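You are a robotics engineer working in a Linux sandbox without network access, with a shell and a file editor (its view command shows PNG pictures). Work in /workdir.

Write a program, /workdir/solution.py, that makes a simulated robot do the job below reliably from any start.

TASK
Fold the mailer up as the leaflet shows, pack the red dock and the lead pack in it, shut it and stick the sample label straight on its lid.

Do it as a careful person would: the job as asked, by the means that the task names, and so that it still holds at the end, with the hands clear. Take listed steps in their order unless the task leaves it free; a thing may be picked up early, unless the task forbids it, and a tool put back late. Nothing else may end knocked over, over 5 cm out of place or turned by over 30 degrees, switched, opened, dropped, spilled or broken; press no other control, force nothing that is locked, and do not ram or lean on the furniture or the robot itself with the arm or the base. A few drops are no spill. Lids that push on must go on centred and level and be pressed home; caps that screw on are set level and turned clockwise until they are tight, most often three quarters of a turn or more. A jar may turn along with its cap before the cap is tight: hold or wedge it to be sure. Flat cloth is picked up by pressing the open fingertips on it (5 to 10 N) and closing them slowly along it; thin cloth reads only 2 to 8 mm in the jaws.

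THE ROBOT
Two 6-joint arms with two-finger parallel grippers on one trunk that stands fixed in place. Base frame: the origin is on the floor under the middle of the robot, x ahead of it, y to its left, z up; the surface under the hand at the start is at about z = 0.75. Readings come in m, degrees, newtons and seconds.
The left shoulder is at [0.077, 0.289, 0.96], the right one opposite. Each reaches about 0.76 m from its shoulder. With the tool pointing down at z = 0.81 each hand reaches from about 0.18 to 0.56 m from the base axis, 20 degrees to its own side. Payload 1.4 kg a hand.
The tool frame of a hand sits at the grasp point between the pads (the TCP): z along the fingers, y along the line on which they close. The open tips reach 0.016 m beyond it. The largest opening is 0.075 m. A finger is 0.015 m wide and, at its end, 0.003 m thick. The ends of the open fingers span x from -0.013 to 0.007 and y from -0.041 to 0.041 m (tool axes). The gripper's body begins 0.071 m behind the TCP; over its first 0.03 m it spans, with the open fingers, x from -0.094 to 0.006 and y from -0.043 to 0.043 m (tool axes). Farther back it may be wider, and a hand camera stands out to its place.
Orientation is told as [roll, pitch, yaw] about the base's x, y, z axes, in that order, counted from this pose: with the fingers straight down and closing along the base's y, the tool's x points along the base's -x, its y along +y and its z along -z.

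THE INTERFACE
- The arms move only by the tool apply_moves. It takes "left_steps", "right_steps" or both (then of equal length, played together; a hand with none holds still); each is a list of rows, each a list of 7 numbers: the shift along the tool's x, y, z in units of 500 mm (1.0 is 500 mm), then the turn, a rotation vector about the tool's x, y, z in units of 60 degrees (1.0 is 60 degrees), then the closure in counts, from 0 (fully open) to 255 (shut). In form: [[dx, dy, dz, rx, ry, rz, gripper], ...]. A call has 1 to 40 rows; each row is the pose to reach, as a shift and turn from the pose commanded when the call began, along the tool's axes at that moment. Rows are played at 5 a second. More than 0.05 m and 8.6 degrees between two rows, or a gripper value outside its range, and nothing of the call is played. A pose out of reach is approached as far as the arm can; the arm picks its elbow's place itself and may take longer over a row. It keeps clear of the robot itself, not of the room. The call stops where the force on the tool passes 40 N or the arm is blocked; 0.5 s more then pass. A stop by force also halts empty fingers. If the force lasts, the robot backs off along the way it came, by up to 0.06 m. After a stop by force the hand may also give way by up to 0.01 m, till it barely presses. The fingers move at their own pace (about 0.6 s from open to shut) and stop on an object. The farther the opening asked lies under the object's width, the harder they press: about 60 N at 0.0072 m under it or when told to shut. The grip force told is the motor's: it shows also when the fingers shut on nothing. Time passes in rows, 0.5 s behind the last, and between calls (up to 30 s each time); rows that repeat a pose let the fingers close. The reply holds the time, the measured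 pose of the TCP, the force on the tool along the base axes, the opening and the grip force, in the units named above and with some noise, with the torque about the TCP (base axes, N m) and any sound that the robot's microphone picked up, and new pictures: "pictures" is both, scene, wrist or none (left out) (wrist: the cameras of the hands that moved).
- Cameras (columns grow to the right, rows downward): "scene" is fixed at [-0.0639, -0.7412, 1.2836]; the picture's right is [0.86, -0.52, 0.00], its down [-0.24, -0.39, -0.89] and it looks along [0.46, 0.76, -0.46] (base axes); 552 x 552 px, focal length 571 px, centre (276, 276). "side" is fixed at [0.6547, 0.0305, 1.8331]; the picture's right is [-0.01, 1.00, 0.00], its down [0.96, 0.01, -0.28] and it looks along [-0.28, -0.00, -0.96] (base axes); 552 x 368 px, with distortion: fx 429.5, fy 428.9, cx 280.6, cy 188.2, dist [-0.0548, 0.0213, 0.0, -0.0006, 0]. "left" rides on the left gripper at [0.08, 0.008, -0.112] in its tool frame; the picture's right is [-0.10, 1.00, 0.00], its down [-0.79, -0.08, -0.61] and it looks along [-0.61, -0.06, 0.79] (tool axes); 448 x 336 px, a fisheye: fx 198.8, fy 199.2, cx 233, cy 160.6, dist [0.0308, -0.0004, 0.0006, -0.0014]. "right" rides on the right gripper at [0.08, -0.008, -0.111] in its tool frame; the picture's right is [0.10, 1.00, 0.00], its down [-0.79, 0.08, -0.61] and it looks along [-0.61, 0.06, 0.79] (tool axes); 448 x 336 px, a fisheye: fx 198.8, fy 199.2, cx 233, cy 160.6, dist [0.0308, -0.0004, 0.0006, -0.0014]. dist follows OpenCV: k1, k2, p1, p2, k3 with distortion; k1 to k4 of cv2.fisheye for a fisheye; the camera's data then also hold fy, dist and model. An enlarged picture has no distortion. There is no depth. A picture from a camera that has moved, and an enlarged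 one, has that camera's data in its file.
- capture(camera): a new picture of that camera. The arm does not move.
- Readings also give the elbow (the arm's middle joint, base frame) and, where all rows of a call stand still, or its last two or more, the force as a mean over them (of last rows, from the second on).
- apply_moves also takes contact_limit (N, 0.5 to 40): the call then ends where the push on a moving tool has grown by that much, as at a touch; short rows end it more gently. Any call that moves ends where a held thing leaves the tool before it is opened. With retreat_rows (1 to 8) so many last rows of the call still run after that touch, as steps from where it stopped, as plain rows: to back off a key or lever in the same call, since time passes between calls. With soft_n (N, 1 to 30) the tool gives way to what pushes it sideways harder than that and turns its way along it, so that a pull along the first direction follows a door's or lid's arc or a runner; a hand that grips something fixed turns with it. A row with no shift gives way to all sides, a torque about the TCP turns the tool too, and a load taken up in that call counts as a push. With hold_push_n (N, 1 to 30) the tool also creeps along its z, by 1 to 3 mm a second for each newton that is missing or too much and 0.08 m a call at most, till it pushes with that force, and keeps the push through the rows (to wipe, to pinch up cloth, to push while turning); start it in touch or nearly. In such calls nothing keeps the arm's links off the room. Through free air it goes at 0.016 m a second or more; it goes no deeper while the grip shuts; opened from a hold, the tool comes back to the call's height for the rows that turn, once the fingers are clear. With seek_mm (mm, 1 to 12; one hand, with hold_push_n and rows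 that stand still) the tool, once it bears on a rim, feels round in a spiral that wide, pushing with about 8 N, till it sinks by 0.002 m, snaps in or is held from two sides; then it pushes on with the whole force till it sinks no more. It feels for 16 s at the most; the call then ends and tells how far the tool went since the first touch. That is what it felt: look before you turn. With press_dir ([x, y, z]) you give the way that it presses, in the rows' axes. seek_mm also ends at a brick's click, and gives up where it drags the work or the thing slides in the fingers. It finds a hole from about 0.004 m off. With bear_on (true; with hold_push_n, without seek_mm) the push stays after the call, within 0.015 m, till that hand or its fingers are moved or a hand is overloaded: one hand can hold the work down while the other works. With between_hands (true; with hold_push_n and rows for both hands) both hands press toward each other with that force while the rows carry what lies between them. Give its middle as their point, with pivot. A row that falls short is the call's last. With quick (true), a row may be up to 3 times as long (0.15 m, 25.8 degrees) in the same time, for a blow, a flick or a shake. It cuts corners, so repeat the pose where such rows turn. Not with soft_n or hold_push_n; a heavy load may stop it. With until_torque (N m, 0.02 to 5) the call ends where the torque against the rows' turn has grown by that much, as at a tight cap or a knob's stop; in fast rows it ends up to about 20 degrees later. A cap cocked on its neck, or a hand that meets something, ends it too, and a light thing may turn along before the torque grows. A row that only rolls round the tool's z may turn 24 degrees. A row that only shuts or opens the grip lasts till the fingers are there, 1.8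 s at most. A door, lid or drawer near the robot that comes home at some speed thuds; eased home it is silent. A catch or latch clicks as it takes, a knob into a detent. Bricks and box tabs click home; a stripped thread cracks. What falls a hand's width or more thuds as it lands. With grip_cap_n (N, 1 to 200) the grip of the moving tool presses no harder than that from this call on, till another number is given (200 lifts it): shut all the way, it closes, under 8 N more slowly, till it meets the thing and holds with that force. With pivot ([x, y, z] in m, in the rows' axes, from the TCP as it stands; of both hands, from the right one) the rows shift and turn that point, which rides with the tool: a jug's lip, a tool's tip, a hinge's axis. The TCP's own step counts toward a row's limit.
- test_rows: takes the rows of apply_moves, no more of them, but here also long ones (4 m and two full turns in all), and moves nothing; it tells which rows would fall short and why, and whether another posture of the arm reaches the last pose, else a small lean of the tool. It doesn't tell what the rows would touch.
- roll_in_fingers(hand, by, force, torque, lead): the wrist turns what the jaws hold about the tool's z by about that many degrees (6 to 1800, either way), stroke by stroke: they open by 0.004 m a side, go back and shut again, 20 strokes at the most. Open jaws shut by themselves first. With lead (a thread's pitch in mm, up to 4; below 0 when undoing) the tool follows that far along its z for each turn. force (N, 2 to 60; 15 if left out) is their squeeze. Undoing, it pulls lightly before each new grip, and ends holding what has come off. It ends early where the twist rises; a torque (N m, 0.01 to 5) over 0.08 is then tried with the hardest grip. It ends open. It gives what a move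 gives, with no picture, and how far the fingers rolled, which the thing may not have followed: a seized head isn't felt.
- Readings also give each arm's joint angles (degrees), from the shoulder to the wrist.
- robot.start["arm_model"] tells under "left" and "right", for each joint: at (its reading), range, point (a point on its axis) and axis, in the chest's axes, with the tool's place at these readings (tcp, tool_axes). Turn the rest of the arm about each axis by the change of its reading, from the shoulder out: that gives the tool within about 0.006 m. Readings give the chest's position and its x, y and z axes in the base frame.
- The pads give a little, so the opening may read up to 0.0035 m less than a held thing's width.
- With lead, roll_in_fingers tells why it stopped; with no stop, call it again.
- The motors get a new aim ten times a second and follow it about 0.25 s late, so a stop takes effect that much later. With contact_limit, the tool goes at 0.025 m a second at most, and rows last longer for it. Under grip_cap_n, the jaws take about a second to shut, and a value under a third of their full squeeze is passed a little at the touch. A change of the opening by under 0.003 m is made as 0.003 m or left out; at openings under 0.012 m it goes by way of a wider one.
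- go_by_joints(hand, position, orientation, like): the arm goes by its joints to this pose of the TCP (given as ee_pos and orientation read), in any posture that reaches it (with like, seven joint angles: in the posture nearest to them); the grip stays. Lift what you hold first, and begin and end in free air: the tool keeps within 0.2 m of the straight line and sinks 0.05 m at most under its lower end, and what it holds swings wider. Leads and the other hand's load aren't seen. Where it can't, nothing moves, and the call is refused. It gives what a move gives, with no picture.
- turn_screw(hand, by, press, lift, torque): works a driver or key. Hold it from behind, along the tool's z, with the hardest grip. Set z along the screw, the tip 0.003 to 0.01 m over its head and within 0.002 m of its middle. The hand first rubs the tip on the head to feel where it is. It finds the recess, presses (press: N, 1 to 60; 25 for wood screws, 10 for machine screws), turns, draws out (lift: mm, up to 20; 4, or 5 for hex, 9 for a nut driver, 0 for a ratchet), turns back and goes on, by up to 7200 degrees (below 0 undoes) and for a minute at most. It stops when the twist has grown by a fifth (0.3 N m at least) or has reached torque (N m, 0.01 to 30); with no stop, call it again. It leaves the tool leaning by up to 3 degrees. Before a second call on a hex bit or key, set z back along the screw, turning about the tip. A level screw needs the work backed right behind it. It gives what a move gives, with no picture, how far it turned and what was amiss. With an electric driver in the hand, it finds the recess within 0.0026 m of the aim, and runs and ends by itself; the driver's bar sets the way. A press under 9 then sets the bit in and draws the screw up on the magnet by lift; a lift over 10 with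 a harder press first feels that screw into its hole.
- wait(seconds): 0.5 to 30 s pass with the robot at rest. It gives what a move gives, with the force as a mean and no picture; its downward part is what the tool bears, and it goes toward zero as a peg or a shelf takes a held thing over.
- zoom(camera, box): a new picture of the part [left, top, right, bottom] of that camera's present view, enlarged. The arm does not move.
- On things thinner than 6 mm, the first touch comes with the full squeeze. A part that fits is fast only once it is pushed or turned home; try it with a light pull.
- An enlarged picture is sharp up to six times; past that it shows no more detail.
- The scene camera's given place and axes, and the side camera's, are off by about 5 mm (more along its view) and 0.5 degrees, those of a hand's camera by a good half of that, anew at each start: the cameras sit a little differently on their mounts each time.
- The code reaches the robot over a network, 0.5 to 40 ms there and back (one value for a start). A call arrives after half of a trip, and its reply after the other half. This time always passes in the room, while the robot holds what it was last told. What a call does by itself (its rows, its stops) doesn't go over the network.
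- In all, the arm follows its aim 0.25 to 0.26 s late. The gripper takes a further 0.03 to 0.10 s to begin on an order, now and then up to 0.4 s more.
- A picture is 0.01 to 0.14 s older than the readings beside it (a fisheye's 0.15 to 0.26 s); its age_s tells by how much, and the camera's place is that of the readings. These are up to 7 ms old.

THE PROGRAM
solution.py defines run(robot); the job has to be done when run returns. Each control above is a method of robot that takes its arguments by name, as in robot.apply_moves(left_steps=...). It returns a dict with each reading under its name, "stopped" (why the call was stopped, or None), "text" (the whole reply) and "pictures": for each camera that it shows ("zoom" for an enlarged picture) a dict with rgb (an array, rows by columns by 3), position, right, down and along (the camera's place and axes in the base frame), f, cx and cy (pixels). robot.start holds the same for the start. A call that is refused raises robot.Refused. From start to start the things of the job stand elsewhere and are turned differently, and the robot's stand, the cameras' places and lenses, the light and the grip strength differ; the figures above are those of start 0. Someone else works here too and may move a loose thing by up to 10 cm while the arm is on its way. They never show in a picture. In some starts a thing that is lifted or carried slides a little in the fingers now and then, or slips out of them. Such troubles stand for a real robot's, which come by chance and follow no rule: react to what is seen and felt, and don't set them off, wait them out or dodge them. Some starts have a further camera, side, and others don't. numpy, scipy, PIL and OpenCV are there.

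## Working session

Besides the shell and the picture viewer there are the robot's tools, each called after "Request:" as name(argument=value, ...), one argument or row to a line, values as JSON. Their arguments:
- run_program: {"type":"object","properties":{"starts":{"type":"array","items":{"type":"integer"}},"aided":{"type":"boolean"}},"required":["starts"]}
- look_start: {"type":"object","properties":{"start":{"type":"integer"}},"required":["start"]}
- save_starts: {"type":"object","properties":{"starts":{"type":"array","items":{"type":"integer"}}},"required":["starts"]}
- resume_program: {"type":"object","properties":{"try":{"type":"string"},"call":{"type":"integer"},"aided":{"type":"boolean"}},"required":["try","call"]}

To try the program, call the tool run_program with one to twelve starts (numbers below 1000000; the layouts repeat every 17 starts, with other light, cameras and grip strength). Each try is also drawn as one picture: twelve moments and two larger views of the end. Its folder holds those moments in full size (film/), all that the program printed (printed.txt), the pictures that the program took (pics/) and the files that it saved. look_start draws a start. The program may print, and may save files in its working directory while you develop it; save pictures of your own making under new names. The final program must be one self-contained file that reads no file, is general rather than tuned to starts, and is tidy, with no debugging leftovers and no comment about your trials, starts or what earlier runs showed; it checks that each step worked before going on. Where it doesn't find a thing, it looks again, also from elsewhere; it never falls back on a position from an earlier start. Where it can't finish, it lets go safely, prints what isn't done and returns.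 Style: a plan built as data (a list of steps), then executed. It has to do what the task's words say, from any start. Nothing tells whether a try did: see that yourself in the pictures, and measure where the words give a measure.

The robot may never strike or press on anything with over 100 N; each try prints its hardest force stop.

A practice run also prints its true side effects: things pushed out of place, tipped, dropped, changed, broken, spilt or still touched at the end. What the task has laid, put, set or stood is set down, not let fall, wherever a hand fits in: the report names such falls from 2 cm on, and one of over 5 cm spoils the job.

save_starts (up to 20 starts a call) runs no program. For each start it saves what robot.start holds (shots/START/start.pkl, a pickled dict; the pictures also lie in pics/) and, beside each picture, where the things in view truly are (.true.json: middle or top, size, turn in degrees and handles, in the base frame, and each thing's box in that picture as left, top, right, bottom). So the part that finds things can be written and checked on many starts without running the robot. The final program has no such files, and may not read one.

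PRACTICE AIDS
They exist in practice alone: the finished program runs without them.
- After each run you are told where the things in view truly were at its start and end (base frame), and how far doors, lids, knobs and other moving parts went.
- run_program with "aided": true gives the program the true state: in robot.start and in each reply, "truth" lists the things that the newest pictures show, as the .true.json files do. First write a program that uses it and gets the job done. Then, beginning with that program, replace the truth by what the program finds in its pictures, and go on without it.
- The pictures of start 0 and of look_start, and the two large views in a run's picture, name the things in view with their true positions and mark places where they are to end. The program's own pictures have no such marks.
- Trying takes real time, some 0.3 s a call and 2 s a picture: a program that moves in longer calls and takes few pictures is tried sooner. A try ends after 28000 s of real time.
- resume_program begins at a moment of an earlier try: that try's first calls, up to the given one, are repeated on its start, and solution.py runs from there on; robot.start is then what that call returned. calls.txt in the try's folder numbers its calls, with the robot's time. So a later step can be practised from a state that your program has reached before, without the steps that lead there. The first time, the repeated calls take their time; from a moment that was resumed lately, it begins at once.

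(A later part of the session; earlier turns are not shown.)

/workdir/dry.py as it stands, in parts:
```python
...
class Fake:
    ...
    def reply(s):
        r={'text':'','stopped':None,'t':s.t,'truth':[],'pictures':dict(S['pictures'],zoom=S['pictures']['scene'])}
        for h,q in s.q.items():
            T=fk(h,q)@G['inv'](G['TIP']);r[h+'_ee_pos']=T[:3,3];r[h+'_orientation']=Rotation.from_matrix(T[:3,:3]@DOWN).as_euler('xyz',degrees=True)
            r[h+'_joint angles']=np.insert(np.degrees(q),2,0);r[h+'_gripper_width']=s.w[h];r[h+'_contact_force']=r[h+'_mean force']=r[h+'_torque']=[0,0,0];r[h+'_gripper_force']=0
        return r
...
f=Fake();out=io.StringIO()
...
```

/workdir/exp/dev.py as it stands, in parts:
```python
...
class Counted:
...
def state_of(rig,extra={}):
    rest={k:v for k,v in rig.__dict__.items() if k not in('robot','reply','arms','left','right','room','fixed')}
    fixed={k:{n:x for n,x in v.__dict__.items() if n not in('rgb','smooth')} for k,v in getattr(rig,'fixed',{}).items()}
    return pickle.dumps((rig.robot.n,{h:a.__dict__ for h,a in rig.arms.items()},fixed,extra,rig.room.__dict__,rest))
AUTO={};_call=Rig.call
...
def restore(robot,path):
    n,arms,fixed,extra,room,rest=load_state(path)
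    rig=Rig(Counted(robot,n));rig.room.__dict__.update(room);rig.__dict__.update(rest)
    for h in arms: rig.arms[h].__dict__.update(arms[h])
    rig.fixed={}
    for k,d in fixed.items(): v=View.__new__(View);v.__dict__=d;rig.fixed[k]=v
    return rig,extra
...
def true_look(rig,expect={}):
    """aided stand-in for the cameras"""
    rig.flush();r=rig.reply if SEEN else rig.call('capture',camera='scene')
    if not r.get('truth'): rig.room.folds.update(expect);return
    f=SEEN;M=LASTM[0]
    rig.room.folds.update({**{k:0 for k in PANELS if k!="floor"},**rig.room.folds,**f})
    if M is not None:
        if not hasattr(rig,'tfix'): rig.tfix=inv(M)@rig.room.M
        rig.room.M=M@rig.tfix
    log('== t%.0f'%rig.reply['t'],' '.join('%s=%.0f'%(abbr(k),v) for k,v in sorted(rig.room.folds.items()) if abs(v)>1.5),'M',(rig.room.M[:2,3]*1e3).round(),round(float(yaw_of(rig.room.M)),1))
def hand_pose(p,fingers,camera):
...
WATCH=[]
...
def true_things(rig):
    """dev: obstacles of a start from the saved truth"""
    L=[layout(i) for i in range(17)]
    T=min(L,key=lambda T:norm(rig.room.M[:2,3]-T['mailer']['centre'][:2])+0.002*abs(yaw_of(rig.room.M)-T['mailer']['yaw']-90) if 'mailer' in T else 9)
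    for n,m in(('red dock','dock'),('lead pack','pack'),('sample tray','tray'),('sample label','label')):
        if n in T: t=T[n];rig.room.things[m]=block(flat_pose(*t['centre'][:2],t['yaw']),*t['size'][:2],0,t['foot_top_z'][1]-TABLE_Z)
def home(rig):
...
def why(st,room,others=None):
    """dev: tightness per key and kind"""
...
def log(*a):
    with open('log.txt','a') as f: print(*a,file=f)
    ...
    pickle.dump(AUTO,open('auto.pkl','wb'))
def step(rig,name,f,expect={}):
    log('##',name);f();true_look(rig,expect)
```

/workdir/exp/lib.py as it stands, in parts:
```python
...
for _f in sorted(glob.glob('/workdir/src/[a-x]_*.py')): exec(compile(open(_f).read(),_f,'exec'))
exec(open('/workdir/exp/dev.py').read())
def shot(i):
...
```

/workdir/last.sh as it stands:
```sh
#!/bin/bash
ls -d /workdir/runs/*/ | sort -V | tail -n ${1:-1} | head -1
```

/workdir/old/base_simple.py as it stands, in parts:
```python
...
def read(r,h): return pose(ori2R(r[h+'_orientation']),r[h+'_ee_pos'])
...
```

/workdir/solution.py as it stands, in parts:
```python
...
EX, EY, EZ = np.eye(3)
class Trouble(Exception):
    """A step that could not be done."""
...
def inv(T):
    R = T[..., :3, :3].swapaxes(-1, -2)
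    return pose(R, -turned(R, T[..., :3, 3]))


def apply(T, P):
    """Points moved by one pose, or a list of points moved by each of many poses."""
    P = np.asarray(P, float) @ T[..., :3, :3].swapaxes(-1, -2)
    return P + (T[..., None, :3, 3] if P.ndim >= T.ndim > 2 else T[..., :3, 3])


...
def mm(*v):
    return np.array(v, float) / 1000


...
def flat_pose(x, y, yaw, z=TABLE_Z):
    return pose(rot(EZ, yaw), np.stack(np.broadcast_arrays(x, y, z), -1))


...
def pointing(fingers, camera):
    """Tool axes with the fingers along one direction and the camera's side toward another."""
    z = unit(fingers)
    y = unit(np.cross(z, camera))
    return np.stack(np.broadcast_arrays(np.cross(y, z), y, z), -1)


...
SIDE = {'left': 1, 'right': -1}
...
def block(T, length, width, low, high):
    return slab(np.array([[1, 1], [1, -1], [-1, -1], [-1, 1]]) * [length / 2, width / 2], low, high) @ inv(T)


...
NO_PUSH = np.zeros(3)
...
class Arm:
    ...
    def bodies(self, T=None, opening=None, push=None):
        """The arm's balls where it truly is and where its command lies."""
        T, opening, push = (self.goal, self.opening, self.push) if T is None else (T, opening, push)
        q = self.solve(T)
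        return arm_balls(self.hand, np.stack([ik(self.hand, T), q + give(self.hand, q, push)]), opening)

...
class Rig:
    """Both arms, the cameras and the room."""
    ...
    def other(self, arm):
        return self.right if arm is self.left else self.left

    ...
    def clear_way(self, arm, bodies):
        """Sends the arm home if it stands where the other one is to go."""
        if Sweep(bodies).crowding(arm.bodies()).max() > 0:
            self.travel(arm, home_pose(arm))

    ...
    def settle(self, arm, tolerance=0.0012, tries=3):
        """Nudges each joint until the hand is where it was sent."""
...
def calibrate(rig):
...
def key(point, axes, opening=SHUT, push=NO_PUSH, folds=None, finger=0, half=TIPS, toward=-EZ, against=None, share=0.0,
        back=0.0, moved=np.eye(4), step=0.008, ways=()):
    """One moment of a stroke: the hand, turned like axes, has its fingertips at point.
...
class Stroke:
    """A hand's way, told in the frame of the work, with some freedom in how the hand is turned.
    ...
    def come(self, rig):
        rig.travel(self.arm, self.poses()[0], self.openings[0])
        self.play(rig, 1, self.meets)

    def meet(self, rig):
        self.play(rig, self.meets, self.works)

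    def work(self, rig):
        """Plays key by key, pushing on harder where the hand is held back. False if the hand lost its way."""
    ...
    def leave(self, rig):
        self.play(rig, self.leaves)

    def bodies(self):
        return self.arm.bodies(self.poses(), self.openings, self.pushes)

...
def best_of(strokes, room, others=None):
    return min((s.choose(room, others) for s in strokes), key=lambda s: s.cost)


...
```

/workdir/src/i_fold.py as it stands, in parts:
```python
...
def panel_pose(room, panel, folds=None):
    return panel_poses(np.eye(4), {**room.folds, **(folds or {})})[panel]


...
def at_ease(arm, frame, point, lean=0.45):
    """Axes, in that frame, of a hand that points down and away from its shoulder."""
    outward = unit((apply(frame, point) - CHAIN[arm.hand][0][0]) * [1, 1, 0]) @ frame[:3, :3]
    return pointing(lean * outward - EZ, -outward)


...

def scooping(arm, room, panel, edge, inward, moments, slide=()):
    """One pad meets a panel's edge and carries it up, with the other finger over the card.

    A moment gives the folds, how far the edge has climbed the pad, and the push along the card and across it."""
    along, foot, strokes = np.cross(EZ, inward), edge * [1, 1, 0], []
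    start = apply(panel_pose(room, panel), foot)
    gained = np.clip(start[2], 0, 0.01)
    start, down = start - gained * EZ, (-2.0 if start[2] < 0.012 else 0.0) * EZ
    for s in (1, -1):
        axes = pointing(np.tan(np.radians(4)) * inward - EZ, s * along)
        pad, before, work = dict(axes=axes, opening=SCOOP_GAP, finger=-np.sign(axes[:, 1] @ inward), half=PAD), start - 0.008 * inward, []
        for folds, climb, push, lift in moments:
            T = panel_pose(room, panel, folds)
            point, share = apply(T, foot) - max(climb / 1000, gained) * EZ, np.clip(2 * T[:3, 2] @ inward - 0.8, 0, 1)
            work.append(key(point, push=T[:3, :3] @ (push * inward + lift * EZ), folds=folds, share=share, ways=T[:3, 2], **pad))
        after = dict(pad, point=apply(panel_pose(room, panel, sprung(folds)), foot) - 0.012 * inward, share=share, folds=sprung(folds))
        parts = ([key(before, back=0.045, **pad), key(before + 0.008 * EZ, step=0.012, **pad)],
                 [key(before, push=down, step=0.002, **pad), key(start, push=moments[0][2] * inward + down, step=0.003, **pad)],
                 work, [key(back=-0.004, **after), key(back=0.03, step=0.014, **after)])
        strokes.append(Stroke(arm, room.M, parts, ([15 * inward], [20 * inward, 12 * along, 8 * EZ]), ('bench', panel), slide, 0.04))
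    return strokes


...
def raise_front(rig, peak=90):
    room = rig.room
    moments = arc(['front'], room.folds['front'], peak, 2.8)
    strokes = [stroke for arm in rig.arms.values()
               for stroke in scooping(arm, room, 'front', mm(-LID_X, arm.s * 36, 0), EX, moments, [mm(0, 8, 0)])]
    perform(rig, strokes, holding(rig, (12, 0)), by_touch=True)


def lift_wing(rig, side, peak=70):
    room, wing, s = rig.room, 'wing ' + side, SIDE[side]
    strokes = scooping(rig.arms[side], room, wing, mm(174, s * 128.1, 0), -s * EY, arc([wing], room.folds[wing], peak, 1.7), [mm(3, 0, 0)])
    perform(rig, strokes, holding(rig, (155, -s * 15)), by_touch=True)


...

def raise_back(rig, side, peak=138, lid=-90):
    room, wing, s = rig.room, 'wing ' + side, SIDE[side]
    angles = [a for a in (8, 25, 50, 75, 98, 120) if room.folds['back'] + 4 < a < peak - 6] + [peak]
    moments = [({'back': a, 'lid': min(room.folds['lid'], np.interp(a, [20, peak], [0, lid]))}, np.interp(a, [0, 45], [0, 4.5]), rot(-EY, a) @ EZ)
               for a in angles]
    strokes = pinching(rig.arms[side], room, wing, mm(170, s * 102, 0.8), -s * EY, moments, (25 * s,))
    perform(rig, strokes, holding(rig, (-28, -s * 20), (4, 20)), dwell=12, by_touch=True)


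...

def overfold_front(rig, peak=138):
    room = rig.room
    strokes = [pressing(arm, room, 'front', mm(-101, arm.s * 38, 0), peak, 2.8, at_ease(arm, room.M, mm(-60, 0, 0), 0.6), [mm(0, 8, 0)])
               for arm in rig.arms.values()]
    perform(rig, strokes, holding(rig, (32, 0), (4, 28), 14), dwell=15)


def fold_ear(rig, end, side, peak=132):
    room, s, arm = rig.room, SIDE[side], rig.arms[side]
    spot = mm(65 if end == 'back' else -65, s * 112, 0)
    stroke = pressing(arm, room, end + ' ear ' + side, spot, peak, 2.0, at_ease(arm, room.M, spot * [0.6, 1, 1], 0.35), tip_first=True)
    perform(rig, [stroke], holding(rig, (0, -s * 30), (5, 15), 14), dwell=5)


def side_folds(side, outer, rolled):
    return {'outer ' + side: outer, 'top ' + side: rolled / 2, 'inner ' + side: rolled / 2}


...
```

```bash
cd /workdir; for k in 4 3 2 1; do ./last.sh $k; grep -v 'offset\|plan\|^##\|^CK' $(./last.sh $k)/log.txt | cut -c1-100 | awk '/^     /{l=$0;next}{if(l)print l;l="";print}'; done
```

```text
/workdir/runs/051_start0/
cal 12 1 1.3096048589850726
== t40  M [369.  56.] -12.9
     7 @41 [-55.   2. -16.] [-0.6] 3 [27]  w 50 50
== t60 front=3 M [369.  57.] -12.9
     9 @52 [-3.  3. -1.] [-1.3] 92 [90]  w 50 50
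== t81 front=46 M [369.  57.] -12.9
     8 @63 [10. -4.  2.] [3.2] 163 [165.] -72 w 0 0
== t119 front=98 FEL=-45 FER=-45 M [369.  57.] -12.9
/workdir/runs/051_start2/
   ! 25 the left forearm leant on something, up to 4 N
cal 12 2 1.2696238011658387
== t41  M [ 445. -195.] 16.5
     7 @40 [-3.  1. -0.] [1.9] 27 [27]  w 51 50
== t61 front=9 M [ 445. -194.] 16.5
     9 @50 [-3.  1.  1.] [-1.] 95 [90]  w 50 50
== t80 front=46 M [ 445. -194.] 16.5
     8 @62 [ 6. -1. -6.] [3.] 154 [165.] -39 w 0 0
== t118 front=97 FEL=-43 FER=-43 M [ 445. -194.] 16.5
/workdir/runs/051_start3/
cal 12 2 1.6112826999493093
== t40  M [378.  46.] -4.1
     7 @40 [-5. -0. -4.] [-0.2] 32 [27]  w 51 50
== t60 front=9 M [378.  46.] -4.1
     9 @51 [-3. -2.  0.] [-0.9] 95 [90]  w 50 50
== t80 front=48 M [378.  46.] -4.1
     8 @64 [8. 8. 1.] [3.8] 163 [165.] -73 w 0 0
== t121 front=98 FEL=-45 FER=-45 M [378.  46.] -4.1
/workdir/runs/051_start26/
cal 12 1 1.4082292355588137
== t39  M [419.  27.] 2.9
     7 @40 [-3. -0. -0.] [2.3] 27 [27]  w 51 50
== t56 front=9 M [419.  27.] 2.9
     9 @50 [-1. -1. -0.] [-0.9] 92 [90]  w 50 50
== t79 front=44 M [419.  27.] 2.9
     8 @62 [ 9. -6.  2.] [3.3] 163 [165.] -72 w 0 0
== t114 front=98 FEL=-45 FER=-45 M [420.  27.] 2.9
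```

```bash
cd /workdir
python3 - <<'E'
p='src/i_fold.py';s=open(p).read()
s=s.replace("def raise_back(rig, side, peak=138, lid=-90):","def raise_back(rig, side, peak=153, lid=-98):")
s=s.replace("(8, 25, 50, 75, 98, 120) if","(8, 25, 50, 75, 98, 120, 138) if")
s=s.replace("def overfold_front(rig, peak=138):","def overfold_front(rig, peak=147):").replace("peak, 2.8, at_ease(arm, room.M, mm(-60","peak, 3.6, at_ease(arm, room.M, mm(-60")
s=s.replace("def fold_ear(rig, end, side, peak=132):","def fold_ear(rig, end, side, peak=150):").replace("spot, peak, 2.0, at_ease","spot, peak, 1.4, at_ease").replace("(5, 15), 14), dwell=5)","(5, 15), 14), dwell=8)")
s=s.replace('''def side_folds(''','''def right_wall(rig, end):
    """Pressing an ear down on the floor stands its wall upright."""
    room, strokes = rig.room, []
    for side, arm in rig.arms.items():
        ear, spot = end + ' ear ' + side, mm(112 if end == 'back' else -112, arm.s * 95, 0.8)
        for camera in (EY, -EY):
            def at(angle, **more):
                axes = pointing(at_ease(arm, room.M, spot * [0.3, 0.8, 0], 0.25)[:, 2], camera)
                return key(apply(panel_pose(room, ear, {end: angle}), spot), axes, half=NO_PUSH, folds={end: angle}, **more)
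            parts = ([at(room.folds[end], back=0.045), at(room.folds[end], back=0.01)], [], [at(92, push=-3 * EZ, step=0.003)],
                     [at(87), at(87, back=0.045)])
            strokes.append(Stroke(arm, room.M, parts, ([8 * EX, 8 * EY, 15 * EZ], ()), (ear,)))
    perform_alone(rig, strokes)


def side_folds(''')
s=s.replace('''def scooping(''','''def perform_alone(rig, strokes):
    stroke = best_of(strokes, rig.room)
    log('   plan', stroke.arm.hand, strokes.index(stroke), round(stroke.tight, 2), stroke.x.round(1))  # DEV
    if stroke.tight > 0.9:
        why(stroke, rig.room)  # DEV
        raise Trouble('there is no room for the hand')
    rig.clear_way(rig.other(stroke.arm), stroke.bodies())
    stroke.come(rig)
    rig.settle(stroke.arm, 0.002, 2)
    stroke.meet(rig)
    stroke.work(rig)
    stroke.leave(rig)


def scooping(''')
open(p,'w').write(s)
E
cat > exp/k1.py <<'E'
def chain(rig):
    room=rig.room;F=room.folds
    def until(name,f,expect,ok,n=3):
        for k in range(n):
            if ok(): return
            step(rig,name,f,expect)
        if not ok(): raise Trouble(name)
    WATCH[:]=['front','back']
    until('front',lambda:raise_front(rig),{'front':45},lambda:F['front']>35,4)
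    until('over',lambda:overfold_front(rig),{'front':88},lambda:F['front']>84 or F['front ear left']>20,2)
    until('wing',lambda:lift_wing(rig,'left'),{'wing left':36},lambda:F['wing left']>28,4)
    until('back',lambda:raise_back(rig,'left'),{'back':84,'lid':-54,'back ear left':-12,'back ear right':-12},lambda:F['back']>72 or F['front ear left']>20,2)
    for side in SIDE:
        for end in('front','back'):
            e=end+' ear '+side;until(e,lambda:fold_ear(rig,end,side),{e:88},lambda:F[e]>78,2)
    for end in('front','back'): step(rig,'right '+end,lambda:right_wall(rig,end))
def main(robot):
    if RESUME: rig,X=restore(robot,RESUME)
    else: rig=Rig(Counted(robot));calibrate(rig)
    true_look(rig);true_things(rig) if not rig.room.things else 0
    chain(rig)
E
python3 - <<'E'
p='/workdir/exp/dev.py';s=open(p).read()
s=s.replace("block(flat_pose(*t['centre'][:2],t['yaw'])","block(getattr(rig,'tworld',np.eye(4))@flat_pose(*t['centre'][:2],t['yaw'])")
s=s.replace("rig.tfix=inv(M)@rig.room.M","rig.tfix=inv(M)@rig.room.M;rig.tworld=rig.room.M@inv(M)")
s=s.replace("log('== t%.0f'%rig.reply['t']","log('== @%d t%.0f'%(rig.robot.n,rig.reply['t'])")
s=s.replace("def step(rig,name,f,expect={}):\n    log('##',name);f();true_look(rig,expect)","def step(rig,name,f,expect={}):\n    log('##',name);f();true_look(rig,expect);AUTO[rig.robot.n]=state_of(rig)")
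open(p,'w').write(s)
E
cat > mk.sh <<'E'
#!/bin/bash
# ./mk.sh exp/x.py [RUN@call] : library + dev helpers + experiment
cd /workdir; cat src/[a-x]_*.py exp/dev.py $1 > solution.py; echo "RESUME='$2'" >> solution.py; python3 -m py_compile solution.py
E
cat > dr.sh <<'E'
#!/bin/bash
# dr.sh exp ck : build and dry-run
./mk.sh $1 $2; rm -f /tmp/dry/log.txt; python3 dry.py $2; grep -v '^     \|offset' /tmp/dry/log.txt | tail -${3:-12} | cut -c1-150
E
./dr.sh exp/k1.py 051_start3/ck_cal.pkl 40
```

```text
dry ok, t=162 
## front
   plan left 0 0.07 [-0.3 -0.  -0.3  0.1  0.1] 0.03 [ 1.   1.3  0.2  0.5 -0.6]
## over
   plan right 1 0.0 [-0.6 -0.4  0.5 -0.2 -0.1 -0.  -0.8] 0.0 [-0.8  0.6 -0.4  0.1  0.4]
## wing
   plan left 1 0.23 [ 0.8 -0.   0.3  0.1 -0. ] 0.24 [ 0.4 -0.3  0.1 -0.1 -0.4]
## back
   plan left 1 0.03 [-1.1] 0.22 [-0.3  0.2  0.7  0.7  0.3]
## front ear left
   plan left 0 0.04 [-0.6 -0.5 -0.6  0.1 -0.3  0.1] 0.05 [ 0.8  0.5 -0.4  0.1 -0.2]
## back ear left
   plan left 0 0.84 [-1.2 -0.2  1.1 -1.2  0.5 -0.3] 0.0 [0. 0. 0. 0. 0.]
## front ear right
   plan right 0 0.05 [ 1.4  0.7 -1.9 -0.  -0.4  1.1] 0.0 [0. 0. 0. 0. 0.]
## back ear right
   plan right 0 0.73 [ 0.8  0.  -1.7 -0.4  0.   0.7] 0.3 [-0.6  0.4  0.2 -0.1  0.2]
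## right front
   plan left 0 0.0 [0. 0. 0.]
## right back
   plan left 0 0.0 [0. 0. 0.]
```

```bash
cd /workdir && ls && wc -l src/*.py exp/dev.py
```

```text
__pycache__
dr.sh
dry.py
exp
last.sh
mk.sh
mont.py
old
pics
runs
shots
solution.py
src
start0
v
  126 src/a_geom.py
  102 src/b_kin.py
   74 src/c_cam.py
  138 src/d_blank.py
   75 src/e_room.py
  243 src/f_rig.py
   92 src/g_calib.py
  146 src/h_stroke.py
  243 src/i_fold.py
  115 exp/dev.py
 1354 total
```

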